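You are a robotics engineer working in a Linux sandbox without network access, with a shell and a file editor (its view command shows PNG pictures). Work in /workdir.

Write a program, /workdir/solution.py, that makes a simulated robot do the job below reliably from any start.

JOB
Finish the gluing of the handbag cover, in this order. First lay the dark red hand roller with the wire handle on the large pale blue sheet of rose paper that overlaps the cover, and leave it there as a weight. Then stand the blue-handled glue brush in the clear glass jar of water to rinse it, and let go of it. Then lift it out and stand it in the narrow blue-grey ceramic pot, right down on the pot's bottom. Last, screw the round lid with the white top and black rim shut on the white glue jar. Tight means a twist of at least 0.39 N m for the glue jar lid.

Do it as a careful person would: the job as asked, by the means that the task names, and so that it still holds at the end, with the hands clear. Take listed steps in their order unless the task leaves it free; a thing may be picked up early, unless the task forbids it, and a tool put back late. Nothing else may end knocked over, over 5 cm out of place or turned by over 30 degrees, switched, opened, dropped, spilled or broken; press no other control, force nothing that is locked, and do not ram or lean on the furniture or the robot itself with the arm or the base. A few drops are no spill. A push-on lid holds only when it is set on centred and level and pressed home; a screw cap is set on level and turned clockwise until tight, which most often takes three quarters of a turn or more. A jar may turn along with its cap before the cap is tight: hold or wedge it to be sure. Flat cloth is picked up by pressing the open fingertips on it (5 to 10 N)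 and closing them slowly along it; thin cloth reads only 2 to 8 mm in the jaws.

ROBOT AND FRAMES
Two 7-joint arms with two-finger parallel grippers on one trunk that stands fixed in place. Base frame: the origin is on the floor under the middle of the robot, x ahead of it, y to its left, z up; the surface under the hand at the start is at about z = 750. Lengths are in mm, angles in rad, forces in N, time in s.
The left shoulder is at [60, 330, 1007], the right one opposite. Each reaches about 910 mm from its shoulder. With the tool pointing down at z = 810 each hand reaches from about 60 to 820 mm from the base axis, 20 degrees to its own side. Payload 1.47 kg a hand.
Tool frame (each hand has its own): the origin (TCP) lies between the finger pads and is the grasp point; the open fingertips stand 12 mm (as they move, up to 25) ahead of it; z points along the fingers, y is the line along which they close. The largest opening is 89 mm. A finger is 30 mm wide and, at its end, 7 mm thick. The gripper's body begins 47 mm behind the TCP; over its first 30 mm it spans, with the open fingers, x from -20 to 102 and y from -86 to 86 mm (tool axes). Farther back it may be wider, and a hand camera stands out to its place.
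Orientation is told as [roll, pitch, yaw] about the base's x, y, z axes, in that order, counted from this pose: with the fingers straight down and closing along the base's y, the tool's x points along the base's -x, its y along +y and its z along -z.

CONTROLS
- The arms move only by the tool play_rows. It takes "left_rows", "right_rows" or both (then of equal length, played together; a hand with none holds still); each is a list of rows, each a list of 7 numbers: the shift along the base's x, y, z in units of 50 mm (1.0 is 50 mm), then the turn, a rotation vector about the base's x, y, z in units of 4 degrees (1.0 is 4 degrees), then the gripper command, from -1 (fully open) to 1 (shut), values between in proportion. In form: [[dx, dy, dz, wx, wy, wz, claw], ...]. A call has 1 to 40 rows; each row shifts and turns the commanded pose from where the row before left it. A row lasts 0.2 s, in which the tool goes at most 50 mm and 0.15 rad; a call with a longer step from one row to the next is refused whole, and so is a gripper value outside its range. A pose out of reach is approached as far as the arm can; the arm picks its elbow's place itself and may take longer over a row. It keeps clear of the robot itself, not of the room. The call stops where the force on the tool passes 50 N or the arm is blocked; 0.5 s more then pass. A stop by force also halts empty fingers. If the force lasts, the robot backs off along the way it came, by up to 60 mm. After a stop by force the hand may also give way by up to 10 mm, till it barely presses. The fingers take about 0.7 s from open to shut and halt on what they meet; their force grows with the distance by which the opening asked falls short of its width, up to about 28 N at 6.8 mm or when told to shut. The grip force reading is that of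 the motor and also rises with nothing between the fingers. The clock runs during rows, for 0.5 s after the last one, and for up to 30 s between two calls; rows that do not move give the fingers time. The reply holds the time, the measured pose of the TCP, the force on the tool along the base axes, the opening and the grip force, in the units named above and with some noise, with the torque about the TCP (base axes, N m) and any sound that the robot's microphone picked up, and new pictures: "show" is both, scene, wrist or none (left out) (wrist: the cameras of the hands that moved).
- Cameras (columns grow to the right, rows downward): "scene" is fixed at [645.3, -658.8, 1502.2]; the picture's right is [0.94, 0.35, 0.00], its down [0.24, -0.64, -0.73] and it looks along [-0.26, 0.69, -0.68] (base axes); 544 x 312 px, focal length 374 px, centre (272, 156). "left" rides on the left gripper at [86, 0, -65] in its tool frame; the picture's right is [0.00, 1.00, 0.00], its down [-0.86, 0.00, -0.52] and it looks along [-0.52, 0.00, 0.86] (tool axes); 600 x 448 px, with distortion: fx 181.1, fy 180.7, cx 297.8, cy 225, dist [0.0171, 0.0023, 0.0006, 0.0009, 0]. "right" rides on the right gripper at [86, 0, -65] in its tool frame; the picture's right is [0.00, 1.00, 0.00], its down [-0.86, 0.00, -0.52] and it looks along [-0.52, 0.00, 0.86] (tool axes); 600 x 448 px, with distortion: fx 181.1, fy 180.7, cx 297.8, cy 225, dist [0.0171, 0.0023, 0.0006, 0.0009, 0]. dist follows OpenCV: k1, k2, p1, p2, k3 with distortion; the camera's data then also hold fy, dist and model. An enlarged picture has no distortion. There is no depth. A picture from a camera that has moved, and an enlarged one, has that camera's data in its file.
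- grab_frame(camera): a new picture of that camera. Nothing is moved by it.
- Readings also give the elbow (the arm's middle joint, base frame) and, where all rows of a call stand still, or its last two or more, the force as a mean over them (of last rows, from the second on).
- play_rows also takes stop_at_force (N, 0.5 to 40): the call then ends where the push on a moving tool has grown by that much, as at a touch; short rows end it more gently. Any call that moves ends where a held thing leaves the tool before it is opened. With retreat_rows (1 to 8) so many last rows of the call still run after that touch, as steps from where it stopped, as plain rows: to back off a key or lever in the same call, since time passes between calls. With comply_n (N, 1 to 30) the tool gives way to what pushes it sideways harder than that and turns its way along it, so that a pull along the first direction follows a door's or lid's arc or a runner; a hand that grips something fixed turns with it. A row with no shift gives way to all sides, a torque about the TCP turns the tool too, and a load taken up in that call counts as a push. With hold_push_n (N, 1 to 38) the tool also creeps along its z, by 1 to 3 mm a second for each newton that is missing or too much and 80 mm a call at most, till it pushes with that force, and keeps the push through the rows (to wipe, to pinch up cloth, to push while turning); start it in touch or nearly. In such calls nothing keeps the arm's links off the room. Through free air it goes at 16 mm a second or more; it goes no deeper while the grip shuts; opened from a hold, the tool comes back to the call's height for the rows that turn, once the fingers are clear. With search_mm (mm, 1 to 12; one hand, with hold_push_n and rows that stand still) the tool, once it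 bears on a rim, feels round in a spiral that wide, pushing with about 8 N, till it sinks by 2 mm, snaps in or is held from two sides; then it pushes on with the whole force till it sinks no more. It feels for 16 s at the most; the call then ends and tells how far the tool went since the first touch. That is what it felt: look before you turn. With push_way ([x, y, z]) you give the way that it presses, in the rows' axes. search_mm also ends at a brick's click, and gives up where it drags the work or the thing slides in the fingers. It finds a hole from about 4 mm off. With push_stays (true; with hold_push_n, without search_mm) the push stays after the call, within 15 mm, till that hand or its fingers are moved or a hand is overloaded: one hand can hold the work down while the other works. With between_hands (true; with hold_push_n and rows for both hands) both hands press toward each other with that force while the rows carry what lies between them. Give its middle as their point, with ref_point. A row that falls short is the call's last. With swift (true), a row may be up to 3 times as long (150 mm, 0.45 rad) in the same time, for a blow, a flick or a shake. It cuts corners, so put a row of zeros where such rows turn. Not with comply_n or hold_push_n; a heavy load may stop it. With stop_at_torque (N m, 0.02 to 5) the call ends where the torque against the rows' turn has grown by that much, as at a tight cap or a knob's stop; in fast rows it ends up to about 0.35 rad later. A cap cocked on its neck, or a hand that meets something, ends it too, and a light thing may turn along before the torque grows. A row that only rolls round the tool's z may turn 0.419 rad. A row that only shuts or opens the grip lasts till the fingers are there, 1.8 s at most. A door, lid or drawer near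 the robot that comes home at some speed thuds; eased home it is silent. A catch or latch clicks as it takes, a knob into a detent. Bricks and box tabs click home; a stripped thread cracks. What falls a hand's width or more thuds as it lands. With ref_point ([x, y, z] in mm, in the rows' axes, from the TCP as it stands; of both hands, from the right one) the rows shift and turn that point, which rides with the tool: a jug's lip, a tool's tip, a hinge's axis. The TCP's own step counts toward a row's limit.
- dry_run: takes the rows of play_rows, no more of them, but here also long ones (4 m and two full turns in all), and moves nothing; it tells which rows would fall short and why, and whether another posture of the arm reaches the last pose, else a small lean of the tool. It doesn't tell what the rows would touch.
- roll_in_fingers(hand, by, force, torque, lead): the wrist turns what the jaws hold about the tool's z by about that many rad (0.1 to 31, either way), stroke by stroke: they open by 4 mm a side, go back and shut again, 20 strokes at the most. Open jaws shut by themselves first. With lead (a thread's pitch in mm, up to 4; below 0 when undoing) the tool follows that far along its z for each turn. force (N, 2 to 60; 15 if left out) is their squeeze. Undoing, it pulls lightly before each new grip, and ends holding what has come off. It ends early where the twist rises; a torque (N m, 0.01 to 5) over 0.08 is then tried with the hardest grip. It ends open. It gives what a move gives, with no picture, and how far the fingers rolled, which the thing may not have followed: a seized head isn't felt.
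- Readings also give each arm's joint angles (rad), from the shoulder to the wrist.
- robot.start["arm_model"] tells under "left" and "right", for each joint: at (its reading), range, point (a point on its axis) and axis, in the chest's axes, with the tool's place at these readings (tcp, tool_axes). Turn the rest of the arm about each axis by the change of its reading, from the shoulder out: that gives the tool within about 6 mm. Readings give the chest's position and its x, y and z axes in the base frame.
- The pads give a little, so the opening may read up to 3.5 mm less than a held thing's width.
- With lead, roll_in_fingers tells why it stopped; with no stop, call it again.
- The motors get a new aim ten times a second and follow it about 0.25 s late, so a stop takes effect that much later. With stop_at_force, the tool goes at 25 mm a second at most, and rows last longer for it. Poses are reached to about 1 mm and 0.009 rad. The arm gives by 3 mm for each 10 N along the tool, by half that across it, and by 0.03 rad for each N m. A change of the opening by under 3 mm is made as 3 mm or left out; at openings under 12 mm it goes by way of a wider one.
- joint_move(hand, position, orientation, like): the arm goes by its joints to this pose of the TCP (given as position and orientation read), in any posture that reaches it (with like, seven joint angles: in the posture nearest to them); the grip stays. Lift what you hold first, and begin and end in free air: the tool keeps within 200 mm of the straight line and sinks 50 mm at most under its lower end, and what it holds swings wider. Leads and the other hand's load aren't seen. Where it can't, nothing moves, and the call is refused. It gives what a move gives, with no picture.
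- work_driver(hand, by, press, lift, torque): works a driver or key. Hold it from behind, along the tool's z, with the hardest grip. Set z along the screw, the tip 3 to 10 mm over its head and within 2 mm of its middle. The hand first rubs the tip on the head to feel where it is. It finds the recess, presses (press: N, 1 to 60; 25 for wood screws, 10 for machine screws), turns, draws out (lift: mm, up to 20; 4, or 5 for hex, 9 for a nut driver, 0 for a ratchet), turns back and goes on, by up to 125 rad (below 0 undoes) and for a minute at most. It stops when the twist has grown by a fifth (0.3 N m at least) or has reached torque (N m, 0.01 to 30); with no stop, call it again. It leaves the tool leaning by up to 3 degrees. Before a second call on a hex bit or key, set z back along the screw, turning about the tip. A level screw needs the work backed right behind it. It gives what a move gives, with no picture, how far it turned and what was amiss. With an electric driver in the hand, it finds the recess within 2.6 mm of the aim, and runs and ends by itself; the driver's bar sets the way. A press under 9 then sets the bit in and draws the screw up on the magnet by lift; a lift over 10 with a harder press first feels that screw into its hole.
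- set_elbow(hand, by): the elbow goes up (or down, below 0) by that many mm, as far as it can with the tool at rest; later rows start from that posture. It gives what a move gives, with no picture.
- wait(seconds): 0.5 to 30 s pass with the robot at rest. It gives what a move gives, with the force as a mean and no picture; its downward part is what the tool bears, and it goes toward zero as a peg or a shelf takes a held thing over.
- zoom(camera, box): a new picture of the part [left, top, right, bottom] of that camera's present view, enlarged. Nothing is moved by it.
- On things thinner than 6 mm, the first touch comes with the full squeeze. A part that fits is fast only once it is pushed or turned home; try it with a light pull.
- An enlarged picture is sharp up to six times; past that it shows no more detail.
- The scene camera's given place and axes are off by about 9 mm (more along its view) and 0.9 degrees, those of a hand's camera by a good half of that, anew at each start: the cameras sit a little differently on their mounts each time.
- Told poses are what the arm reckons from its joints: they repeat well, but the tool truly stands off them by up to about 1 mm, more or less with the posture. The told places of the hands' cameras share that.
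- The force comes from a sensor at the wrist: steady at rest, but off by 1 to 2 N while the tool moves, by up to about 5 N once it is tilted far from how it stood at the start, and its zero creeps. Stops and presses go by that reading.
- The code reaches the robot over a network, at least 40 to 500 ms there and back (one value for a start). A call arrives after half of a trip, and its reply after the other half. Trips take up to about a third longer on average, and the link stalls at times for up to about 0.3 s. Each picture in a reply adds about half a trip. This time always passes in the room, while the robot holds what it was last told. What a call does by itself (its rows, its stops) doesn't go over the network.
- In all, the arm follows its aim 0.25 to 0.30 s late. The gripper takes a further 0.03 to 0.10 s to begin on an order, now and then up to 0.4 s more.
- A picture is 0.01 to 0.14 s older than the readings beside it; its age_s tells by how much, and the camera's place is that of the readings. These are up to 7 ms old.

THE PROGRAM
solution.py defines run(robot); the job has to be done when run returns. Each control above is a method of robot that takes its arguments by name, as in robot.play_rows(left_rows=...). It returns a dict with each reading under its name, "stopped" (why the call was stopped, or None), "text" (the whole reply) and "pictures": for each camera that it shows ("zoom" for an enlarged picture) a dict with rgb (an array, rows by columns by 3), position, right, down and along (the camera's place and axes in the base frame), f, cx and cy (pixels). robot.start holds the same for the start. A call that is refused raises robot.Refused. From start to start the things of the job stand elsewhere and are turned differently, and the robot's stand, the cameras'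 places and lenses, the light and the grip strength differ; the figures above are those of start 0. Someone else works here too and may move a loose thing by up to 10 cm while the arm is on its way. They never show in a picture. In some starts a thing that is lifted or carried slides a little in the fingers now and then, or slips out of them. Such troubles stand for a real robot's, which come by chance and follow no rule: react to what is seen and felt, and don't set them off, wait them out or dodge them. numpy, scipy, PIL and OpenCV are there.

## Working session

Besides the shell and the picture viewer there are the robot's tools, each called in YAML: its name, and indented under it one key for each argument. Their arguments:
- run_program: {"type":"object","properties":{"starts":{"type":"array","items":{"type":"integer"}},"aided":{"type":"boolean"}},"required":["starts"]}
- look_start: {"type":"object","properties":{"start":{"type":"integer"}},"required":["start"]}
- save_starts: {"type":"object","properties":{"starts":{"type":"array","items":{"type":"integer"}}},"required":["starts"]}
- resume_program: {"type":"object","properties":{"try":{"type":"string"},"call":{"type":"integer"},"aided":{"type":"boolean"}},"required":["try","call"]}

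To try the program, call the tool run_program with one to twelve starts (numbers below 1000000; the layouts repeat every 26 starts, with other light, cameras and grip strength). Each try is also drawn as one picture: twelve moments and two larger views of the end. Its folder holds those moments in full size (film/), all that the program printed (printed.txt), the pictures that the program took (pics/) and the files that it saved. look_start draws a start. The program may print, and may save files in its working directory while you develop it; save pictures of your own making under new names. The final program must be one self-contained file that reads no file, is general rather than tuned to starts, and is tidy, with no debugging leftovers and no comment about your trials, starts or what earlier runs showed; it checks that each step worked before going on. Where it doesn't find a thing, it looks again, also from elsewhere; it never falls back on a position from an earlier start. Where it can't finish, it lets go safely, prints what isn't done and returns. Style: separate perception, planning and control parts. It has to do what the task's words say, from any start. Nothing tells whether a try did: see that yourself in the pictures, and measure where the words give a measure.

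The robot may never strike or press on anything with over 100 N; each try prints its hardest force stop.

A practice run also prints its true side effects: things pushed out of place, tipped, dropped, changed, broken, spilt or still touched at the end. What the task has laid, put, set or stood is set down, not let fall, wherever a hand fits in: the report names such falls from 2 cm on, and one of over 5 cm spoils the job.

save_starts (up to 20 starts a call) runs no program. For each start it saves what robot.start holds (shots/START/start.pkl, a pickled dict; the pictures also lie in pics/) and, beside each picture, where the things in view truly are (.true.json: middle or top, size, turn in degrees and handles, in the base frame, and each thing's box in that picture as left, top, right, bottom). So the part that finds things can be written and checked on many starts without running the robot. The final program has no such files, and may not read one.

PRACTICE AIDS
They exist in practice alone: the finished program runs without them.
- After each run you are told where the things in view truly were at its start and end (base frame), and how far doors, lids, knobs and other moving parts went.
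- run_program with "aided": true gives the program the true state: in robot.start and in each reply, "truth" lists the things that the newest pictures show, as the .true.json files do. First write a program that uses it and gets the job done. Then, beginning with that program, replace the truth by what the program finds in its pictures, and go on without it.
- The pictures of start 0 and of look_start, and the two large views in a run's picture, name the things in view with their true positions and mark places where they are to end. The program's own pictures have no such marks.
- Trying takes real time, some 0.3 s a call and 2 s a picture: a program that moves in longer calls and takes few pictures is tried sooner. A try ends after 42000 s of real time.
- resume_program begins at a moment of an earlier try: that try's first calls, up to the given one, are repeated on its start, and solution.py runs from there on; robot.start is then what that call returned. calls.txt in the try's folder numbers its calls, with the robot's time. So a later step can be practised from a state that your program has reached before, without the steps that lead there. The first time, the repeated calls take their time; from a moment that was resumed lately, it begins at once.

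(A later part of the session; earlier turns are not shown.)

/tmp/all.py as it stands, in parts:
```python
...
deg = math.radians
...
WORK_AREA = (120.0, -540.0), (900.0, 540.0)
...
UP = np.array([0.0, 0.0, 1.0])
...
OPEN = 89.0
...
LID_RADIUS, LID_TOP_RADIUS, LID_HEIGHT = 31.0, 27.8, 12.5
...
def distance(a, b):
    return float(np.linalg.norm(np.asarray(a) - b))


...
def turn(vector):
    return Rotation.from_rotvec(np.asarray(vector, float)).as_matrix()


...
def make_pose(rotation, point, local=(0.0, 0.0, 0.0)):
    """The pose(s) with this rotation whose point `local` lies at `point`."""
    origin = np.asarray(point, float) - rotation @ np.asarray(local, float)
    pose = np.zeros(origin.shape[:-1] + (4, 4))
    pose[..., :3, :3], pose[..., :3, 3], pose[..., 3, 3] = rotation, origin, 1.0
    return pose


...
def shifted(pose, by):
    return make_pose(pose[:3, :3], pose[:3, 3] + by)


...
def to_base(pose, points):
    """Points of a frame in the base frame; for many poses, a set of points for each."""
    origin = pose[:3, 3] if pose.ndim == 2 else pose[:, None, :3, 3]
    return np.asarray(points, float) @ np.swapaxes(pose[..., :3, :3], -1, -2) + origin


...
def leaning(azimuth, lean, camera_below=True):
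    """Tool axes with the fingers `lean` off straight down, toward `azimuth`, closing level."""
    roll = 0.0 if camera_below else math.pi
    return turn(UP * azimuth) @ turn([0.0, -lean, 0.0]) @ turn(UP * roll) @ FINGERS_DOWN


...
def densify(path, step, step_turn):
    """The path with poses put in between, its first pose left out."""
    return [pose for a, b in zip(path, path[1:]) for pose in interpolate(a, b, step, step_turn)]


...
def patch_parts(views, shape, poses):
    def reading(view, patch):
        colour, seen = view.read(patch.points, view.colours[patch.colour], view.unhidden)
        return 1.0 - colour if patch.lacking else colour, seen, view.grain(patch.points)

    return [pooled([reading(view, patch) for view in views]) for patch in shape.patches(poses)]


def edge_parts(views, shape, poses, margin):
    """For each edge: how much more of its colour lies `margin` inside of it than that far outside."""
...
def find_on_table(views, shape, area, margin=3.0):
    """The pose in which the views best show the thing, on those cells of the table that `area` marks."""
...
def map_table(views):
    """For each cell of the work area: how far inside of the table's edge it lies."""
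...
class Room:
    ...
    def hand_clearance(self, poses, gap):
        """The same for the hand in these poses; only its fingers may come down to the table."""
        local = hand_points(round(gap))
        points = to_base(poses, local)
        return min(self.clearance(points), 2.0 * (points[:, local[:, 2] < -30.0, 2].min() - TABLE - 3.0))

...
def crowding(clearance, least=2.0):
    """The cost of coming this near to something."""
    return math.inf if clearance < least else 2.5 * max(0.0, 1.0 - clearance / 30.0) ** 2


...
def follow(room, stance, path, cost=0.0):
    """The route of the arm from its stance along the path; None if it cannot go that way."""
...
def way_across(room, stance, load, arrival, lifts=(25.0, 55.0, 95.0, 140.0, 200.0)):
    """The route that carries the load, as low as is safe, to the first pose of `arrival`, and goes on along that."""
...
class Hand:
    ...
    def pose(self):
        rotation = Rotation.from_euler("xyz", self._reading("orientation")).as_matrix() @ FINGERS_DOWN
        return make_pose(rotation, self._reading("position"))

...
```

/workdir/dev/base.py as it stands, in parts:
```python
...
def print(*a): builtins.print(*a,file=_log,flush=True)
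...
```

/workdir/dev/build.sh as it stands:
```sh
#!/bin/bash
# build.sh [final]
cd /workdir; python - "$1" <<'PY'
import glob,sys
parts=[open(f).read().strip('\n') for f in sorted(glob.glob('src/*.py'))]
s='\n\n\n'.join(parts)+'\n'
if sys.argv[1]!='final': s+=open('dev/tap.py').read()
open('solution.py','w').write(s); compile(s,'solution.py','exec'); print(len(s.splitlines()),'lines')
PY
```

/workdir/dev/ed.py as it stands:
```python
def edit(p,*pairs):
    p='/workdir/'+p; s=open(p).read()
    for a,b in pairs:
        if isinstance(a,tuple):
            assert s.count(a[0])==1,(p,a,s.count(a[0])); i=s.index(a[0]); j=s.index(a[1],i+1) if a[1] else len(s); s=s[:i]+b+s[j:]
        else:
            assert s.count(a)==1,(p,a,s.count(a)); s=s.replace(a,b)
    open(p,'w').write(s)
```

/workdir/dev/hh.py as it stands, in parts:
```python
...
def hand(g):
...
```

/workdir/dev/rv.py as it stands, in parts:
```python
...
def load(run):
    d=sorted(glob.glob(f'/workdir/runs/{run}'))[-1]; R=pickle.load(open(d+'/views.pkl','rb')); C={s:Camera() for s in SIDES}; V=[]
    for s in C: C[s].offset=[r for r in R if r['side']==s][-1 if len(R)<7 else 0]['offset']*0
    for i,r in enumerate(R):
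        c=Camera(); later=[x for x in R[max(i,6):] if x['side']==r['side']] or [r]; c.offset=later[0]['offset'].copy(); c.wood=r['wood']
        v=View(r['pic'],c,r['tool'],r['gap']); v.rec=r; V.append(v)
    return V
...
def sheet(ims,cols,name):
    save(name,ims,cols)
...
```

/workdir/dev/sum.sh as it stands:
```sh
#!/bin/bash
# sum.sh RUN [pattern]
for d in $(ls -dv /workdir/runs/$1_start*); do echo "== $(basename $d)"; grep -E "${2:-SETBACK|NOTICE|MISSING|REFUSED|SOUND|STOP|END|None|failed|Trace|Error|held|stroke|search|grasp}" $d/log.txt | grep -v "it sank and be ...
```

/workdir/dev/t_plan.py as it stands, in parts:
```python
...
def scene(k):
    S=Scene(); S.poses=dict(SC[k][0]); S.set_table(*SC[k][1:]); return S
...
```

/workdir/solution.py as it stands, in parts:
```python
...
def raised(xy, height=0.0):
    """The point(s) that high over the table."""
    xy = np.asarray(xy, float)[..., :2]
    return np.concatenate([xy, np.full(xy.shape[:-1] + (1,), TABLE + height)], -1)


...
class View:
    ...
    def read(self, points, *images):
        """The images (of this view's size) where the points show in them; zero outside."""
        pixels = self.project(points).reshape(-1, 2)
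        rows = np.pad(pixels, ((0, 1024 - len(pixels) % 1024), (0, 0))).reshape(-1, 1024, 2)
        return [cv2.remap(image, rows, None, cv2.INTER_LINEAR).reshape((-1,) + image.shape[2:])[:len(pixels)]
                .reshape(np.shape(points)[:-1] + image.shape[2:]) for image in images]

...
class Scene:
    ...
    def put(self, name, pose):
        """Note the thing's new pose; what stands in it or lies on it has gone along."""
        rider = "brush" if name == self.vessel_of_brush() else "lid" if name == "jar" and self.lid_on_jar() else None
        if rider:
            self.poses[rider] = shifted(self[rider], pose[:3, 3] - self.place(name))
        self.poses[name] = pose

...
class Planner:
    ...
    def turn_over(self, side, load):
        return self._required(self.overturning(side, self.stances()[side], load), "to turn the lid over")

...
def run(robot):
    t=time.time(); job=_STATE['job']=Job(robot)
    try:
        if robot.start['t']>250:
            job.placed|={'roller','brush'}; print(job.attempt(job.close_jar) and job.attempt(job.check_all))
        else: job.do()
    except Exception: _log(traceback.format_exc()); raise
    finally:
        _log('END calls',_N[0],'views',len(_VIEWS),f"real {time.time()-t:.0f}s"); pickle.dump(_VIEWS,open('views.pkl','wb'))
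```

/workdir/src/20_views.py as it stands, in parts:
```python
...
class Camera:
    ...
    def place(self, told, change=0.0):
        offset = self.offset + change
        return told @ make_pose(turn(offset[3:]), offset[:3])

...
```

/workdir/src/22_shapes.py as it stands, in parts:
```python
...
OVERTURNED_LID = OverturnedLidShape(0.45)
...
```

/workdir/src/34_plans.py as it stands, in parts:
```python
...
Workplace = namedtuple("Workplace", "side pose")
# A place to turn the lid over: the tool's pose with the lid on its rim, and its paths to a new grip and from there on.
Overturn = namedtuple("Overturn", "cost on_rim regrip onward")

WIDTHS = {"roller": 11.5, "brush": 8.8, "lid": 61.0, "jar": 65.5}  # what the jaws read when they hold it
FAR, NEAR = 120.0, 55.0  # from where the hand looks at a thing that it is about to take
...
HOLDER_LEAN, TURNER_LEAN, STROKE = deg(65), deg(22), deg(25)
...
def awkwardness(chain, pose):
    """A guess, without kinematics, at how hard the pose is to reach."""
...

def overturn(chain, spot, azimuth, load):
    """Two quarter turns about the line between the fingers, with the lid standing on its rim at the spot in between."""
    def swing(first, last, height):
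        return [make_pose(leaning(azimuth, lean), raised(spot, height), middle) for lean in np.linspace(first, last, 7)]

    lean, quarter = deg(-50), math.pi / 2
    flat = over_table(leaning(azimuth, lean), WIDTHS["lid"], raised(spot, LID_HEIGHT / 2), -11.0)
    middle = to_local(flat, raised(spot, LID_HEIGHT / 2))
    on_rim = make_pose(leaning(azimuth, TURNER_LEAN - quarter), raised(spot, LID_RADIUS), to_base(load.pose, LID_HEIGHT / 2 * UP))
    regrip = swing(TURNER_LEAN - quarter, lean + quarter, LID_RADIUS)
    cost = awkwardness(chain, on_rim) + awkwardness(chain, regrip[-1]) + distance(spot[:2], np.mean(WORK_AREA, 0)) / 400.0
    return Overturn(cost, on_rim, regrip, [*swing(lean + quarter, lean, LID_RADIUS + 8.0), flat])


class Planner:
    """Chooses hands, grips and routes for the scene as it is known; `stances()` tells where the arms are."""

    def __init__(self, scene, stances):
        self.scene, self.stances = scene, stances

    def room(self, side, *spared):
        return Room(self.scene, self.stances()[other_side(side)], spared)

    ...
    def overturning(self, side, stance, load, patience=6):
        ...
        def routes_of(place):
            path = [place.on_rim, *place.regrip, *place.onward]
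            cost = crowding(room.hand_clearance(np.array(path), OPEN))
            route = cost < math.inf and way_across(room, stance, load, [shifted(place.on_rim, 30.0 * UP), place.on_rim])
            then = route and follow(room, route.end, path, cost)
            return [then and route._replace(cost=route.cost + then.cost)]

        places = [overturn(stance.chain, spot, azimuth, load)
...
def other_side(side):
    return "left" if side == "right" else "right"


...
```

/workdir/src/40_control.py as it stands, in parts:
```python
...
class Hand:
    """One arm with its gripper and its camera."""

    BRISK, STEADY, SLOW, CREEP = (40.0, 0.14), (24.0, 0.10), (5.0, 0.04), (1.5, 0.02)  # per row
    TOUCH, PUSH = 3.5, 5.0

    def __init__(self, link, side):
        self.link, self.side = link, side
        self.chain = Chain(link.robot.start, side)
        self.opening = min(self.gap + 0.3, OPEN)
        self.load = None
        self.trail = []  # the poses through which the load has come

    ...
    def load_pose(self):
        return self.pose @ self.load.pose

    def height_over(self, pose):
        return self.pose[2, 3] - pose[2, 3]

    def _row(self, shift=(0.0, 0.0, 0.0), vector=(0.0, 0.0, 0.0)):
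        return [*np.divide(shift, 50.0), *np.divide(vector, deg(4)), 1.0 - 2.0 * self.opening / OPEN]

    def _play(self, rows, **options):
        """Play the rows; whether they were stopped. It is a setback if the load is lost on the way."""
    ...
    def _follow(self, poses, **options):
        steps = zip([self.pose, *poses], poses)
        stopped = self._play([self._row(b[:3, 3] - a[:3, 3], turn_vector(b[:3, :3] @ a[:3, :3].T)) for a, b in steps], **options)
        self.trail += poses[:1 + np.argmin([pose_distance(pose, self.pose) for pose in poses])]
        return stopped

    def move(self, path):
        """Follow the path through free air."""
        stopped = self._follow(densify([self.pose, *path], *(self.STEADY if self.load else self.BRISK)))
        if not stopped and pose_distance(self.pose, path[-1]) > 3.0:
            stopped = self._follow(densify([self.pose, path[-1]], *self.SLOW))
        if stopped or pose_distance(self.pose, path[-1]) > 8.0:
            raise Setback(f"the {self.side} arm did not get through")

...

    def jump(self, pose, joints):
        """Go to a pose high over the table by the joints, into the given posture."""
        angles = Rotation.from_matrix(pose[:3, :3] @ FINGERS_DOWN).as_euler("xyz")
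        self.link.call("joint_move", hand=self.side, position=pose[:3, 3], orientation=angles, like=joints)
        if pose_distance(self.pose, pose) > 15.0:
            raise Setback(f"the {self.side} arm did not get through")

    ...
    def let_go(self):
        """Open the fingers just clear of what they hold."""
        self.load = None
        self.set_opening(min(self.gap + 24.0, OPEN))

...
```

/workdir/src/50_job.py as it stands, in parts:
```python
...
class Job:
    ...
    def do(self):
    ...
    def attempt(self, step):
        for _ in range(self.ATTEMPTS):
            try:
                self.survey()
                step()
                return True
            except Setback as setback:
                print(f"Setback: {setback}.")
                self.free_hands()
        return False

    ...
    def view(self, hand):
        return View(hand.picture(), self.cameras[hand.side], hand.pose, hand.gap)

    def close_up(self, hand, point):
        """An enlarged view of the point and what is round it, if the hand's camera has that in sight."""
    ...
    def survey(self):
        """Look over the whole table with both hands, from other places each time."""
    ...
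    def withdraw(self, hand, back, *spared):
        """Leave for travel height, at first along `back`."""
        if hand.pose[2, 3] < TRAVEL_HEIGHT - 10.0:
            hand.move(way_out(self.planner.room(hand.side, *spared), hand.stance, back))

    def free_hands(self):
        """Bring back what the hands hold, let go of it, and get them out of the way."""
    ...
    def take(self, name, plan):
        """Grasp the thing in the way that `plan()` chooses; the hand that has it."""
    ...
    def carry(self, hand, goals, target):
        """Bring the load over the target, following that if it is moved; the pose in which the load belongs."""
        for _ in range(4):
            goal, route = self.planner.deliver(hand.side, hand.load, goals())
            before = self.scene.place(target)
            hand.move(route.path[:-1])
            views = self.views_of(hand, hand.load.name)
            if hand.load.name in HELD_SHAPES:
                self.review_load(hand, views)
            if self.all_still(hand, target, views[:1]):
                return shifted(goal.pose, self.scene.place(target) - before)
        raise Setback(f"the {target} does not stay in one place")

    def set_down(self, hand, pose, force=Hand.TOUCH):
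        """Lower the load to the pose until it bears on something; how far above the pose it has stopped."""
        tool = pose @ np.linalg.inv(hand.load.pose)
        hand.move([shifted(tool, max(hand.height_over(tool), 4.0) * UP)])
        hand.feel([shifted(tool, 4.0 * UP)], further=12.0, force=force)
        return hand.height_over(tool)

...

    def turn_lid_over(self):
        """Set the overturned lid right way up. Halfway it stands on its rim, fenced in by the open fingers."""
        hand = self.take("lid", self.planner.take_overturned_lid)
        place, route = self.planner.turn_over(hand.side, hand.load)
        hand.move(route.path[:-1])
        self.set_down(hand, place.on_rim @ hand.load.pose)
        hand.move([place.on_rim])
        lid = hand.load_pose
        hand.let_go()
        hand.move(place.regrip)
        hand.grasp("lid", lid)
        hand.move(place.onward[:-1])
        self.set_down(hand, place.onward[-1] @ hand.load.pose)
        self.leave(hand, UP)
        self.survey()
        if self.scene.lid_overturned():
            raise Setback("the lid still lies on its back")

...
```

View /workdir/runs/015_start2604/film.png

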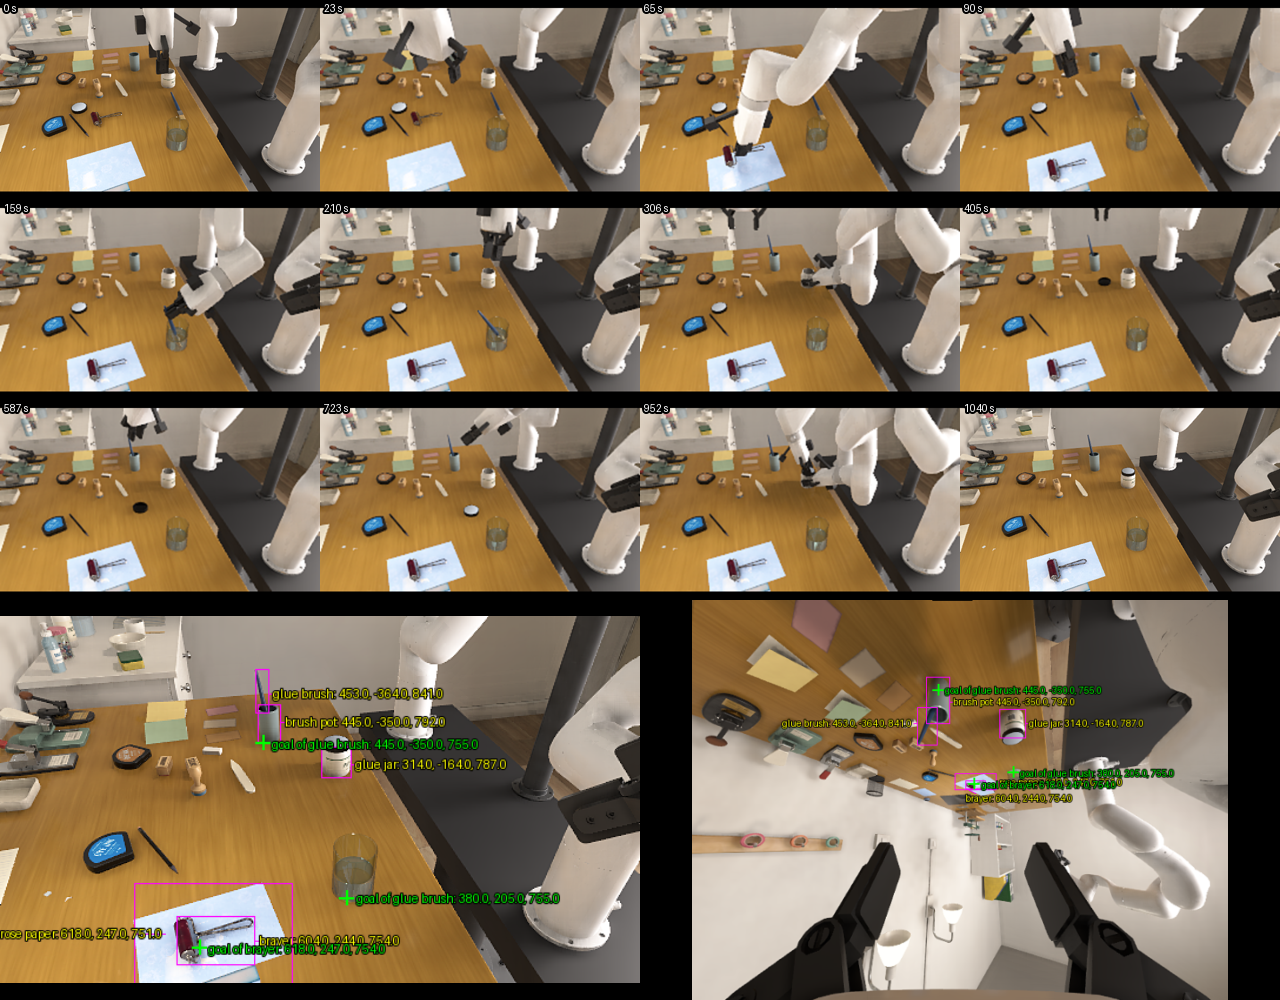

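```bash
cd /workdir; python - <<'PY'
import sys; sys.path.insert(0,'dev')
from ed import edit
edit('src/34_plans.py',
(('# A place to turn the lid over','WIDTHS = {'),'''# A place to turn the lid over: the pose of the tool with the lid on its rim there, and its path from there on.
Overturn = namedtuple("Overturn", "cost on_rim onward")

'''),
(('def overturn(chain','class Planner:'),'''def overturn(chain, spot, azimuth, load):
    """The tool stands the overturned lid on its rim at the spot, and then tips it on over its lower edge."""
    def tool(tilt):
        middle = spot + turn(UP * azimuth) @ turn([0.0, tilt, 0.0]) @ [-LID_HEIGHT / 2, 0.0, LID_RADIUS]
        return make_pose(leaning(azimuth, TURNER_LEAN - math.pi / 2), middle, to_base(load.pose, LID_HEIGHT / 2 * UP))

    on_rim, *onward = map(tool, np.linspace(0.0, deg(45), 7))
    return Overturn(awkwardness(chain, on_rim) + distance(spot[:2], np.mean(WORK_AREA, 0)) / 400.0, on_rim, onward)


'''),
('''            path = [place.on_rim, *place.regrip, *place.onward]
            cost = crowding(room.hand_clearance(np.array(path), OPEN))
            route = cost < math.inf and way_across(room, stance, load, [shifted(place.on_rim, 30.0 * UP), place.on_rim])
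            then = route and follow(room, route.end, path, cost)
            return [then and route._replace(cost=route.cost + then.cost)]
''','''            return [way_across(room, stance, load, [shifted(place.on_rim, 30.0 * UP), place.on_rim, *place.onward])]
'''))
edit('src/34_plans.py',('''make_pose(leaning(azimuth, TURNER_LEAN - math.pi / 2), middle''','''make_pose(leaning(azimuth, TURNER_LEAN - math.pi / 2 + tilt / 3), middle'''))
edit('src/40_control.py',('''    def jump(self''','''    def drag(self, path, force):
        """Follow the path slowly, pushing down with the force."""
        self._play([self._row()] * 4, hold_push_n=force, push_way=-UP)
        self._follow(densify([shifted(pose, self.height_over(path[0]) * UP) for pose in path], *self.CREEP), hold_push_n=force, push_way=-UP)

    def jump(self'''))
edit('src/50_job.py',
(('''        hand.move(route.path[:-1])
        self.set_down(hand, place.on_rim''','''        self.survey()
        if self.scene.lid_over'''),'''        hand.move(route.path[:-1 - len(place.onward)])
        self.set_down(hand, place.on_rim @ hand.load.pose)
        o = self.hands[other_side(hand.side)]; self.close_up(o, hand.load_pose[:3, 3]); self.view(hand)
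        hand.drag([place.on_rim, *place.onward], 10.0)
        print(hand.link.readings["text"], hand.pose - place.onward[-1])
        self.close_up(o, hand.load_pose[:3, 3]); self.view(hand)
        hand.let_go()
        self.close_up(o, hand.load_pose[:3, 3]); self.view(hand)
        self.withdraw(hand, UP, "lid")
        raise SystemExit
'''))
PY
dev/build.sh
```

```text
2124 lines
```

resume_program:
  try: "013_start2604"
  call: 155

```text
start 2604: the program crashed; ended at 432 s after 36 calls; force stops 0; side effects: none; picture: runs/016_start2604/film.png
truly, at the start (base frame, mm): brayer middle [597.0, 10.0, 753.0], turned -78.0 degrees; rose paper middle [618.0, 247.0, 751.0], its own corners [[502.0, 303.0, 750.0], [527.0, 157.0, 750.0], [734.0, 192.0, 750.0], [709.0, 338.0, 751.0]], 100% lying open; glue brush middle [320.0, 3.0, 757.0], turned 0.0 degrees; rinse jar top [380.0, 205.0, 755.0], turned -51.0 degrees; brush pot top [445.0, -350.0, 755.0], turned -29.0 degrees; glue jar middle [313.0, -166.0, 787.0], turned -110.0 degrees; rinsing jar middle [380.0, 205.0, 797.0], turned -51.0 degrees; brush pot middle [445.0, -350.0, 792.0], turned -29.0 degrees; bone folder middle [535.0, -184.0, 753.0], turned -76.0 degrees; handbag cover middle [641.0, 275.0, 750.0], turned -80.0 degrees; brayer roller middle [647.0, 21.0, 761.0], turned to 0.0 degrees (shut 0.0, open 360.0); eraser middle [595.0, -305.0, 756.0], turned -20.0 degrees; ink dauber middle [630.0, -140.0, 783.0], turned -90.0 degrees; handbag cover spine middle [630.0, 338.0, 751.0], turned to -0.4 degrees (shut 90.0, open 0.0); rubber stamp middle [640.0, -225.0, 763.0], turned -78.0 degrees; card tag middle [565.0, -385.0, 750.0], turned -84.0 degrees
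truly, at the end (base frame, mm): brayer middle [604.0, 244.0, 754.0], turned -79.0 degrees; rose paper middle [618.0, 247.0, 751.0], its own corners [[502.0, 302.0, 750.0], [527.0, 157.0, 750.0], [734.0, 191.0, 750.0], [709.0, 337.0, 751.0]], 100% lying open; glue brush middle [453.0, -364.0, 841.0], turned 31.0 degrees; rinse jar top [380.0, 205.0, 755.0], turned -51.0 degrees; brush pot top [445.0, -350.0, 755.0], turned -29.0 degrees; glue jar middle [314.0, -165.0, 787.0], turned -109.0 degrees; glue jar lid middle [460.0, -4.0, 756.0], turned 127.0 degrees; bone folder middle [535.0, -184.0, 753.0], turned -76.0 degrees; rinsing jar middle [380.0, 205.0, 797.0], turned -51.0 degrees; ink dauber middle [630.0, -140.0, 783.0], turned -90.0 degrees; pencil middle [707.0, 35.0, 754.0], turned -62.0 degrees; rubber stamp middle [640.0, -225.0, 763.0], turned -78.0 degrees; brayer roller middle [654.0, 254.0, 762.0], turned to -5.4 degrees (shut 0.0, open 360.0); handbag cover middle [641.0, 275.0, 750.0], turned -80.0 degrees; eraser middle [595.0, -305.0, 756.0], turned -20.0 degrees; ink pad lid middle [787.0, 30.0, 762.0], turned -116.0 degrees
truly, parts that move: brayer roller turns from 0 (shut) to 360 (open) degrees: 0 at the start, -5.4 to 0 on the way, -5.4 at the end; handbag cover spine turns from 90 (shut) to 0 (open) degrees: -0.4 at the start, -0.4 to -0.3 on the way, -0.3 at the end; handbag cover back panel turns from 90 (shut) to 0 (open) degrees: -7.9 at the start, -7.9 to -7.9 on the way, -7.9 at the end; handbag cover flap turns from 90 (shut) to 0 (open) degrees: 90.3 at the start, 90.3 to 90.3 on the way, 90.3 at the end; handbag cover top strip turns from 90 (shut) to 0 (open) degrees: 97.9 at the start, 97.9 to 97.9 on the way, 97.9 at the end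; green card leaf turns from 180 (shut) to 0 (open) degrees: 158 at the start, 158 to 158 on the way, 158 at the end
t: 428.7
left_position: [300.3, 499.7, 1150.3]
left_orientation: [0.0, -0.733, -1.045]
left_contact_force: [-0.8, -0.8, -0.3]
left_wrist_torque: [0.1, -0.08, 0.1]
left_finger_gap: 88.8
left_grasp_force: 0.1
left_joint angles: [-0.035, -0.661, -0.75, 2.066, 0.297, 1.686, 1.47]
left_elbow: [-91.0, 360.1, 1262.1]
right_position: [451.1, 0.2, 785.0]
right_orientation: [-0.012, 0.934, 2.609]
right_contact_force: [3.5, -2.6, 11.1]
right_wrist_torque: [-0.23, -0.27, -0.05]
right_finger_gap: 60.8
right_grasp_force: 26.4
right_joint angles: [1.122, 0.525, -0.112, 2.082, -1.192, 0.976, 2.489]
right_elbow: [148.9, -159.0, 1234.0]
right joints allow a turn about the tool's z of: [0.524, -5.585]
chest position: [-0.0, 0.1, 1007.0]
chest axes: [[1.0, 0.0, 0.0001], [0.0, 1.0, 0.0], [-0.0001, 0.0, 1.0]] [[-0.   0.   0.   3.5]
 [-0.  -0.   0.  -0. ]
 [ 0.  -0.   0.   3.2]
 [ 0.   0.   0.   0. ]]
Traceback (most recent call last):
  File "solution.py", line 2120, in run
    job.placed|={'roller','brush'}; print(job.attempt(job.close_jar) and job.attempt(job.check_all))
                                          ~~~~~~~~~~~^^^^^^^^^^^^^^^
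  File "solution.py", line 1713, in attempt
    step()
    ~~~~^^
  File "solution.py", line 1987, in close_jar
    self.turn_lid_over()
    ~~~~~~~~~~~~~~~~~~^^
  File "solution.py", line 1937, in turn_lid_over
    self.close_up(o, hand.load_pose[:3, 3]); self.view(hand)
                     ^^^^^^^^^^^^^^
  File "solution.py", line 1545, in load_pose
    return self.pose @ self.load.pose
                       ^^^^^^^^^^^^^^
AttributeError: 'NoneType' object has no attribute 'pose'
```

```bash
cd /workdir/dev; cat > /tmp/a.py <<'PY'
import sys; sys.path.insert(0,'/workdir/dev')
from rv import *
V=load('016_start2604'); ims=[cv2.resize(V[i].rgb,(480,360)) for i in (-5,-4,-2,-1)]
from PIL import Image
ims.append(cv2.resize(np.array(Image.open(sorted(glob.glob('/workdir/runs/016_start2604/film/*'))[-1]).convert('RGB')),(480,360)))
sheet(ims,3,'rv')
PY
python /tmp/a.py
```

```text
(no output)
```

View /workdir/v/rv.png

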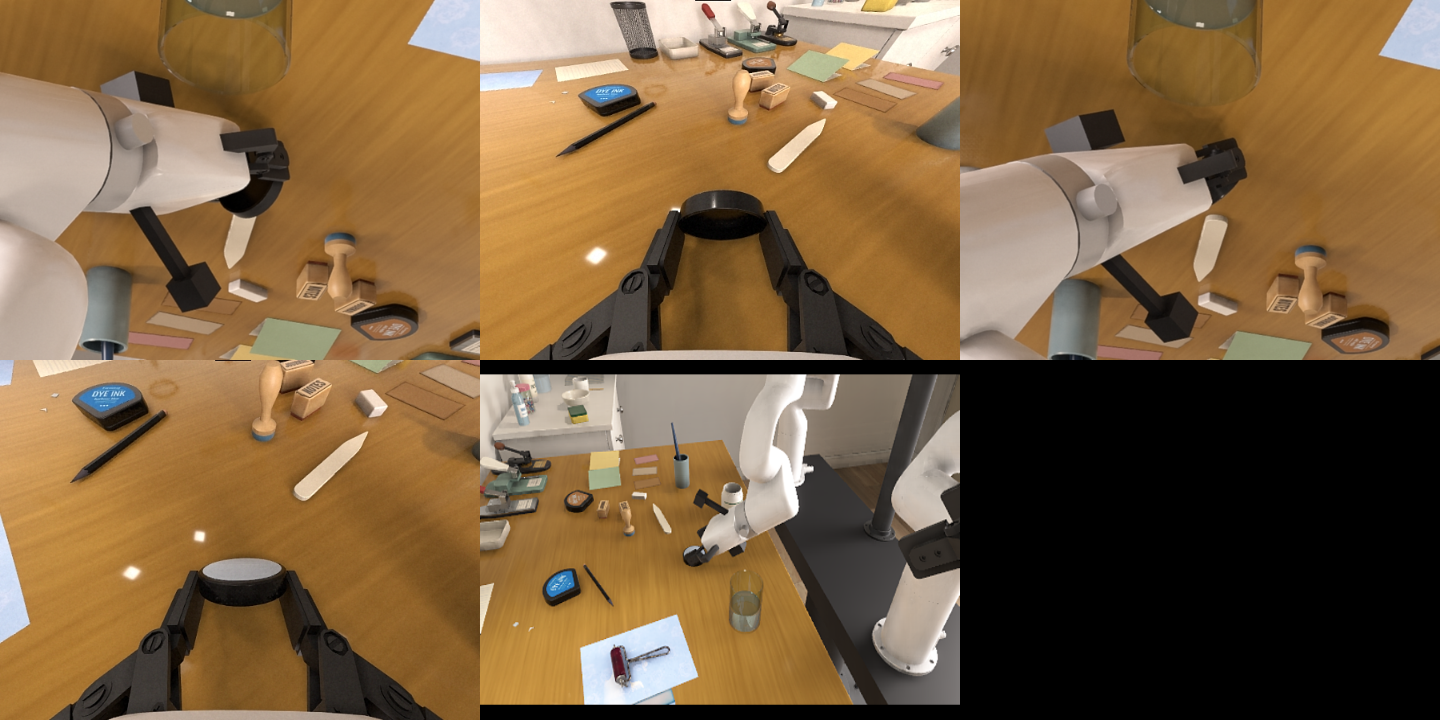

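```bash
cd /workdir; python - <<'PY'
import sys; sys.path.insert(0,'dev')
from ed import edit
edit('src/50_job.py',
(('''    def turn_lid_over(self):''','''        self.survey()
        if self.scene.lid_over'''),'''    def turn_lid_over(self):
        """Stand the overturned lid on its rim, and tip it on against the table, so that it swivels in the fingers."""
        hand = self.take("lid", self.planner.take_overturned_lid)
        place, route = self.planner.turn_over(hand.side, hand.load)
        hand.move(route.path[:-1 - len(place.onward)])
        self.set_down(hand, place.on_rim @ hand.load.pose)
        hand.drag([place.on_rim, *place.onward])
        self.scene.put("lid", make_pose(np.eye(3), raised(hand.load_pose[:3, 3])))
        hand.let_go()
        self.withdraw(hand, UP, "lid")
'''))
edit('src/40_control.py',(('''    def drag(self''','''    def jump('''),'''    def drag(self, path):
        """Follow the path, from where the load bears on the table, and keep it pressed on that."""
        pressing = {"hold_push_n": self.PRESS, "push_way": -UP}
        self._play([self._row()] * 4, **pressing)
        self._follow(densify([shifted(pose, self.height_over(path[0]) * UP) for pose in path], *self.CREEP), **pressing)

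'''),('TOUCH, PUSH = 3.5, 5.0','TOUCH, PUSH, PRESS = 3.5, 5.0, 11.0'))
PY
dev/build.sh; python - <<'PY'
s=open('/workdir/solution.py').read()
s=s.replace("        else: job.do()\n","""        else:
            job.survey()
            for k in range(4):
                try: job.turn_lid_over(); print('upright',end=' ')
                except Setback as e:
                    print(e,end=' | ')
                    if 'still lies' not in str(e): job.free_hands(); job.survey()
            raise SystemExit
""")
open('/workdir/solution.py','w').write(s)
PY
```

```text
2121 lines
```

run_program:
  starts: [1045,110,130002,999997]
  aided: true

```text
start 1045: the program ran to its end; ended at 386 s after 144 calls; force stops 0; side effects: none; picture: runs/017_start1045/film.png
truly, at the start (base frame, mm): brayer middle [597.0, 10.0, 753.0], turned -77.0 degrees; rose paper middle [618.0, 247.0, 751.0], its own corners [[502.0, 303.0, 750.0], [527.0, 157.0, 750.0], [734.0, 192.0, 750.0], [709.0, 338.0, 751.0]], 100% lying open; glue brush middle [320.0, 3.0, 757.0], turned 0.0 degrees; rinse jar top [378.0, 300.0, 755.0], turned 6.0 degrees; brush pot top [342.0, -288.0, 755.0], turned 111.0 degrees; glue jar middle [319.0, -175.0, 787.0], turned 9.0 degrees; rinsing jar middle [378.0, 300.0, 797.0], turned 6.0 degrees; brush pot middle [342.0, -288.0, 792.0], turned 111.0 degrees; brayer roller middle [647.0, 22.0, 761.0], turned to 0.0 degrees (shut 0.0, open 360.0); bone folder middle [535.0, -184.0, 753.0], turned -76.0 degrees; handbag cover middle [641.0, 275.0, 750.0], turned -80.0 degrees; handbag cover spine middle [630.0, 338.0, 751.0], turned to -0.4 degrees (shut 90.0, open 0.0); pencil middle [707.0, 36.0, 754.0], turned -62.0 degrees;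 ink dauber middle [630.0, -140.0, 783.0], turned -90.0 degrees; handbag cover back panel middle [619.0, 397.0, 757.0], turned to -7.8 degrees (shut 90.0, open 0.0); eraser middle [595.0, -305.0, 756.0], turned -20.0 degrees
truly, at the end (base frame, mm): brayer middle [597.0, 10.0, 753.0], turned -77.0 degrees; rose paper middle [618.0, 247.0, 751.0], its own corners [[502.0, 303.0, 750.0], [527.0, 157.0, 750.0], [734.0, 192.0, 750.0], [709.0, 338.0, 751.0]], 100% lying open; glue brush middle [320.0, 3.0, 757.0], turned 0.0 degrees; rinse jar top [378.0, 300.0, 755.0], turned 6.0 degrees; brush pot top [342.0, -288.0, 755.0], turned 111.0 degrees; glue jar middle [319.0, -175.0, 787.0], turned 9.0 degrees; rinsing jar middle [378.0, 300.0, 797.0], turned 6.0 degrees; brush pot middle [342.0, -288.0, 792.0], turned 111.0 degrees
truly, parts that move: brayer roller turns from 0 (shut) to 360 (open) degrees: 0 at the start, 0 to 0 on the way, 0 at the end; handbag cover spine turns from 90 (shut) to 0 (open) degrees: -0.4 at the start, -0.4 to -0.4 on the way, -0.4 at the end; handbag cover back panel turns from 90 (shut) to 0 (open) degrees: -7.8 at the start, -7.8 to -7.8 on the way, -7.8 at the end; green card leaf turns from 180 (shut) to 0 (open) degrees: 158 at the start, 158 to 158 on the way, 158 at the end; handbag cover flap turns from 90 (shut) to 0 (open) degrees: 90.3 at the start, 90.3 to 90.3 on the way, 90.3 at the end; handbag cover top strip turns from 90 (shut) to 0 (open) degrees: 97.9 at the start, 97.9 to 97.9 on the way, 97.9 at the end
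the lid still lies on its back | upright the lid still lies on its back | the lid still lies on its back |

start 110: the program ran to its end; ended at 396 s after 144 calls; force stops 0; side effects: none; picture: runs/017_start110/film.png
truly, at the start (base frame, mm): brayer middle [647.0, -40.0, 753.0], turned -78.0 degrees; rose paper middle [668.0, 197.0, 751.0], its own corners [[552.0, 253.0, 750.0], [577.0, 107.0, 750.0], [784.0, 142.0, 750.0], [759.0, 288.0, 751.0]], 100% lying open; glue brush middle [370.0, -47.0, 757.0], turned 0.0 degrees; rinse jar top [375.0, 269.0, 755.0], turned 128.0 degrees; brush pot top [494.0, -360.0, 755.0], turned -95.0 degrees; glue jar middle [359.0, -245.0, 787.0], turned 144.0 degrees; brush pot middle [494.0, -360.0, 792.0], turned -95.0 degrees; bone folder middle [585.0, -234.0, 753.0], turned -76.0 degrees; rinsing jar middle [375.0, 269.0, 797.0], turned 128.0 degrees; eraser middle [645.0, -355.0, 756.0], turned -20.0 degrees; card tag middle [615.0, -435.0, 750.0], turned -84.0 degrees; rubber stamp middle [690.0, -275.0, 763.0], turned -78.0 degrees; ink dauber middle [680.0, -190.0, 783.0], turned -90.0 degrees; card tag middle [620.0, -515.0, 750.0], turned -94.0 degrees; brayer roller middle [697.0, -29.0, 761.0], turned to 0.0 degrees (shut 0.0, open 360.0); handbag cover middle [691.0, 225.0, 750.0], turned -80.0 degrees
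truly, at the end (base frame, mm): brayer middle [647.0, -40.0, 753.0], turned -78.0 degrees; rose paper middle [668.0, 197.0, 751.0], its own corners [[552.0, 253.0, 750.0], [577.0, 107.0, 750.0], [784.0, 142.0, 750.0], [759.0, 288.0, 751.0]], 100% lying open; glue brush middle [370.0, -47.0, 757.0], turned 0.0 degrees; rinse jar top [375.0, 269.0, 755.0], turned 128.0 degrees; brush pot top [494.0, -360.0, 755.0], turned -95.0 degrees; glue jar middle [359.0, -245.0, 787.0], turned 144.0 degrees; brush pot middle [494.0, -360.0, 792.0], turned -95.0 degrees; rinsing jar middle [375.0, 269.0, 797.0], turned 128.0 degrees
truly, parts that move: brayer roller turns from 0 (shut) to 360 (open) degrees: 0 at the start, 0 to 0 on the way, 0 at the end; handbag cover spine turns from 90 (shut) to 0 (open) degrees: -0.4 at the start, -0.4 to -0.4 on the way, -0.4 at the end; handbag cover back panel turns from 90 (shut) to 0 (open) degrees: -7.8 at the start, -7.8 to -7.8 on the way, -7.8 at the end; handbag cover flap turns from 90 (shut) to 0 (open) degrees: 90.3 at the start, 90.3 to 90.3 on the way, 90.3 at the end; handbag cover top strip turns from 90 (shut) to 0 (open) degrees: 97.9 at the start, 97.9 to 97.9 on the way, 97.9 at the end
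the lid still lies on its back | upright the lid still lies on its back | upright

start 130002: the program ran to its end; ended at 433 s after 145 calls; force stops 0; side effects: none; picture: runs/017_start130002/film.png
truly, at the start (base frame, mm): brayer middle [547.0, -90.0, 753.0], turned -78.0 degrees; rose paper middle [568.0, 147.0, 751.0], its own corners [[452.0, 203.0, 750.0], [477.0, 57.0, 750.0], [684.0, 92.0, 750.0], [659.0, 238.0, 751.0]], 100% lying open; glue brush middle [270.0, -97.0, 757.0], turned 0.0 degrees; rinse jar top [391.0, 223.0, 755.0], turned -143.0 degrees; brush pot top [211.0, -258.0, 755.0], turned -22.0 degrees; glue jar middle [381.0, -100.0, 787.0], turned -10.0 degrees; rinsing jar middle [391.0, 223.0, 797.0], turned -143.0 degrees; bone folder middle [485.0, -284.0, 753.0], turned -76.0 degrees; handbag cover middle [591.0, 175.0, 750.0], turned -80.0 degrees; ink dauber middle [580.0, -240.0, 783.0], turned -90.0 degrees; handbag cover spine middle [580.0, 238.0, 751.0], turned to -0.4 degrees (shut 90.0, open 0.0); brush pot middle [211.0, -258.0, 792.0], turned -22.0 degrees; handbag cover back panel middle [569.0, 297.0, 757.0], turned to -7.8 degrees (shut 90.0, open 0.0); rubber stamp middle [590.0, -325.0, 763.0], turned -78.0 degrees; eraser middle [545.0, -405.0, 756.0], turned -20.0 degrees; brayer roller middle [597.0, -79.0, 761.0], turned to 0.0 degrees (shut 0.0, open 360.0)
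truly, at the end (base frame, mm): brayer middle [547.0, -90.0, 753.0], turned -78.0 degrees; rose paper middle [568.0, 147.0, 751.0], its own corners [[452.0, 203.0, 750.0], [477.0, 57.0, 750.0], [684.0, 92.0, 750.0], [659.0, 238.0, 751.0]], 100% lying open; glue brush middle [270.0, -97.0, 757.0], turned 0.0 degrees; rinse jar top [391.0, 223.0, 755.0], turned -143.0 degrees; brush pot top [211.0, -258.0, 755.0], turned -22.0 degrees; glue jar middle [381.0, -100.0, 787.0], turned -10.0 degrees; brush pot middle [211.0, -258.0, 792.0], turned -22.0 degrees
truly, parts that move: handbag cover spine turns from 90 (shut) to 0 (open) degrees: -0.4 at the start, -0.4 to -0.4 on the way, -0.4 at the end; handbag cover back panel turns from 90 (shut) to 0 (open) degrees: -7.8 at the start, -7.8 to -7.8 on the way, -7.8 at the end; brayer roller turns from 0 (shut) to 360 (open) degrees: 0 at the start, 0 to 0 on the way, 0 at the end; handbag cover top strip turns from 90 (shut) to 0 (open) degrees: 97.9 at the start, 97.9 to 97.9 on the way, 97.9 at the end
the lid still lies on its back | upright the lid still lies on its back | upright

start 999997: the program ran to its end; ended at 291 s after 116 calls; force stops 0; side effects: none; picture: runs/017_start999997/film.png
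truly, at the start (base frame, mm): brayer middle [547.0, -90.0, 753.0], turned -78.0 degrees; rose paper middle [568.0, 147.0, 751.0], its own corners [[452.0, 203.0, 750.0], [477.0, 57.0, 750.0], [684.0, 92.0, 750.0], [659.0, 238.0, 751.0]], 100% lying open; glue brush middle [270.0, -97.0, 757.0], turned 0.0 degrees; rinse jar top [358.0, 186.0, 755.0], turned 29.0 degrees; brush pot top [382.0, -109.0, 755.0], turned 0.0 degrees; glue jar middle [249.0, -235.0, 787.0], turned -7.0 degrees; rinsing jar middle [358.0, 186.0, 797.0], turned 29.0 degrees; handbag cover middle [591.0, 175.0, 750.0], turned -80.0 degrees; brush pot middle [382.0, -109.0, 792.0], turned 0.0 degrees; handbag cover spine middle [580.0, 238.0, 751.0], turned to -0.4 degrees (shut 90.0, open 0.0); bone folder middle [485.0, -284.0, 753.0], turned -76.0 degrees; handbag cover back panel middle [569.0, 297.0, 757.0], turned to -7.8 degrees (shut 90.0, open 0.0); ink dauber middle [580.0, -240.0, 783.0], turned -90.0 degrees; brayer roller middle [597.0, -79.0, 761.0], turned to 0.0 degrees (shut 0.0, open 360.0); rubber stamp middle [590.0, -325.0, 763.0], turned -78.0 degrees; eraser middle [545.0, -405.0, 756.0], turned -20.0 degrees
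truly, at the end (base frame, mm): brayer middle [547.0, -90.0, 753.0], turned -78.0 degrees; rose paper middle [568.0, 147.0, 751.0], its own corners [[452.0, 203.0, 750.0], [477.0, 57.0, 750.0], [684.0, 92.0, 750.0], [659.0, 238.0, 751.0]], 100% lying open; glue brush middle [270.0, -97.0, 757.0], turned 0.0 degrees; rinse jar top [358.0, 186.0, 755.0], turned 29.0 degrees; brush pot top [382.0, -109.0, 755.0], turned 0.0 degrees; glue jar middle [249.0, -235.0, 787.0], turned -7.0 degrees
truly, parts that move: handbag cover spine turns from 90 (shut) to 0 (open) degrees: -0.4 at the start, -0.4 to -0.4 on the way, -0.4 at the end; handbag cover back panel turns from 90 (shut) to 0 (open) degrees: -7.8 at the start, -7.8 to -7.8 on the way, -7.8 at the end; brayer roller turns from 0 (shut) to 360 (open) degrees: 0 at the start, 0 to 0 on the way, 0 at the end; handbag cover top strip turns from 90 (shut) to 0 (open) degrees: 97.9 at the start, 97.9 to 97.9 on the way, 97.9 at the end
the lid is not to be seen | the lid is not to be seen | the lid is not to be seen | the lid is not to be seen |
```

```bash
cd /workdir; dev/sum.sh 017 "survey|OVERTURN|review lid|SETB|STOP|SOUND" 400 | sed 's/paper.*brush [0-9.]*err[^]]*]/ /' | cut -c1-120; cat > /tmp/a.py <<'PY'
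import sys; sys.path.insert(0,'/workdir/dev')
from rv import *
V=load('017_start999997'); ims=[cv2.resize(V[i].rgb,(480,360)) for i in (8,9,10,11,12,13)]
sheet(ims,3,'rv'); V=V[8:14]
area=map_table(V)>10
f=find_on_table(V,OVERTURNED_LID,area); p=f.pose[None]
print(f.pose[:3,3],f.merit,np.array(patch_parts(V,OVERTURNED_LID,p)+edge_parts(V,OVERTURNED_LID,p,3.0))[...,0].round(2).tolist())
PY
python /tmp/a.py
```

```text
== 017_start110
37 survey v 0   lid 1.8err[-0.9  0.9  0.2] 
74  review lid v [6] moved 1.0 m1.65 err[-0.7 -0.1  0.2] 
76  review lid v [7] moved 0.8 m1.65 err[-1.1 -0.7  0.2] 
83 OVERTURN [ 607.6 -108.2  781.2] az-30/68.0 cost 2.8 call 25 (1s)
133 survey v 8   lid 1.7err[ 2.9 -1.2  0.2] 
159  review lid v [14] moved 3.3 m1.77 err[0.6 1.2 0.2] 
160  review lid v [15] moved 1.3 m1.58 err[ 0.1 -0.1  0.2] 
167 OVERTURN [509.6 -39.4 780.4] az-30/68.0 cost 2.7 call 57 (3s)
217 survey v 16   lid 1.7err[-0.4  0.8  0.2] 
240  review lid v [22] moved 1.3 m1.57 err[0.8 1.1 0.2] 
241  review lid v [23] moved 0.3 m1.64 err[0.5 1.1 0.2] 
248 OVERTURN [509.4  22.2 780.5] az-90/68.0 cost 2.2 call 89 (2s)
302 survey v 24   lid 1.0err[3.3 4.  0.2] 
333  review lid v [30] moved 3.7 m1.07 err[0.8 1.3 0.2] 
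334  review lid v [31] moved 0.8 m1.87 err[0.9 0.5 0.2] 
341 OVERTURN [473.5  43.  781.2] az90/68.0 cost 2.3 call 121 (4s)
396 survey v 32   lid 1.8err[0.3 0.7 0.2] 
== 017_start1045
36 survey v 0   lid 1.8err[-0.9 -1.1  0.2] 
71  review lid v [6] moved 1.0 m1.65 err[-1.4 -0.2  0.2] 
72  review lid v [7] moved 0.4 m1.67 err[-1.6  0.1  0.2] 
79 OVERTURN [556.8 -56.2 780.9] az-30/68.0 cost 2.8 call 25 (2s)
131 survey v 8   lid 1.1err[-0.8  4.4  0.2] 
157  review lid v [14] moved 8.6 m1.65 err[ 1.8 -3.8  0.2] 
158  review lid v [15] moved 0.9 m1.74 err[ 2.  -2.9  0.2] 
165 OVERTURN [496.4 -53.9 780. ] az-0/68.0 cost 2.9 call 57 (3s)
218 survey v 16   lid 1.7err[-0.1  0.2  0.2] 
241  review lid v [22] moved 2.0 m1.69 err[ 1.3 -1.3  0.2] 
242  review lid v [23] moved 0.4 m1.68 err[ 1.3 -0.9  0.2] 
249 OVERTURN [477.8  -7.4 781.6] az-30/68.0 cost 2.7 call 89 (1s)
302 survey v 24   lid 1.4err[-27.9  58.    0.2] 
324  review lid v [30] moved 5.4 m0.97 err[-26.7  52.7   0.2] 
325  review lid v [31] moved 1.4 m1.95 err[-27.2  54.1   0.2] 
332 OVERTURN [488.7 -31.  781. ] az-90/68.0 cost 2.2 call 121 (2s)
386 survey v 32   lid 2.1err[0.1 0.  0.2] 
== 017_start130002
37 survey v 0   lid 1.8err[0.1 0.8 0.2] 
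70  review lid v [6] moved 1.3 m1.61 err[ 0.5 -0.5  0.2] 
72  review lid v [7] moved 0.2 m1.67 err[ 0.3 -0.3  0.2] 
79 OVERTURN [ 762.1 -240.   780.1] az-30/68.0 cost 3.4 call 25 (2s)
130 survey v 8   lid 1.3err[ 96.7 -69.5   0.2] 
168  review lid v [14] moved 6.0 m2.02 err[ 91.3 -66.7   0.2] 
169  review lid v [15] moved 2.0 m2.08 err[ 89.9 -68.    0.2] 
176 OVERTURN [ 774.2 -251.5  780.6] az-30/68.0 cost 3.9 call 57 (2s)
227 survey v 16   lid 1.7err[0.5 1.2 0.2] 
267  review lid v [22] moved 1.8 m1.71 err[-0.6 -0.3  0.2] 
268  review lid v [23] moved 0.1 m1.71 err[-0.7 -0.1  0.2] 
276 OVERTURN [ 706.7 -233.6  780.6] az-60/68.0 cost 5.5 call 89 (7s)
340 survey v 24   lid 1.6err[ 3.8 -0.6  0.2] 
370  review lid v [30] moved 3.7 m1.96 err[ 0.1 -0.3  0.2] 
371  review lid v [31] moved 1.7 m2.03 err[-1.4 -1.3  0.2] 
377 OVERTURN [ 778.7 -216.4  781. ] az-30/68.0 cost 3.3 call 122 (3s)
432 survey v 32   lid 1.6err[-0.2  0.4  0.2] 
== 017_start999997
40 survey v 0   lid 1.8err[-0.   0.8  0.2] 
71  review lid v [6] moved 0.7 m1.61 err[-0.5  0.2  0.2] 
73  review lid v [7] moved 0.2 m1.60 err[-0.6  0.4  0.2] 
81 OVERTURN [708.5  26.6 779.9] az-0/68.0 cost 3.2 call 25 (2s)
138 survey v 8   MISSING
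138  review lid v [15, 17] moved None m0.18 err[  5.7 -14.4 -24.8] 
138 SETBACK the lid is not to be seen call 52
177 survey v 18   MISSING
177 SETBACK the lid is not to be seen call 68
216 survey v 24   MISSING
216 SETBACK the lid is not to be seen call 84
254 survey v 30   MISSING
254 SETBACK the lid is not to be seen call 100
291 survey v 36   MISSING
[727.2 337.4 762.5] 0.38872500799742316 [[0.96, 0.82], [0.64, 0.87], [0.64, 0.87], [0.45, 0.84]]
```

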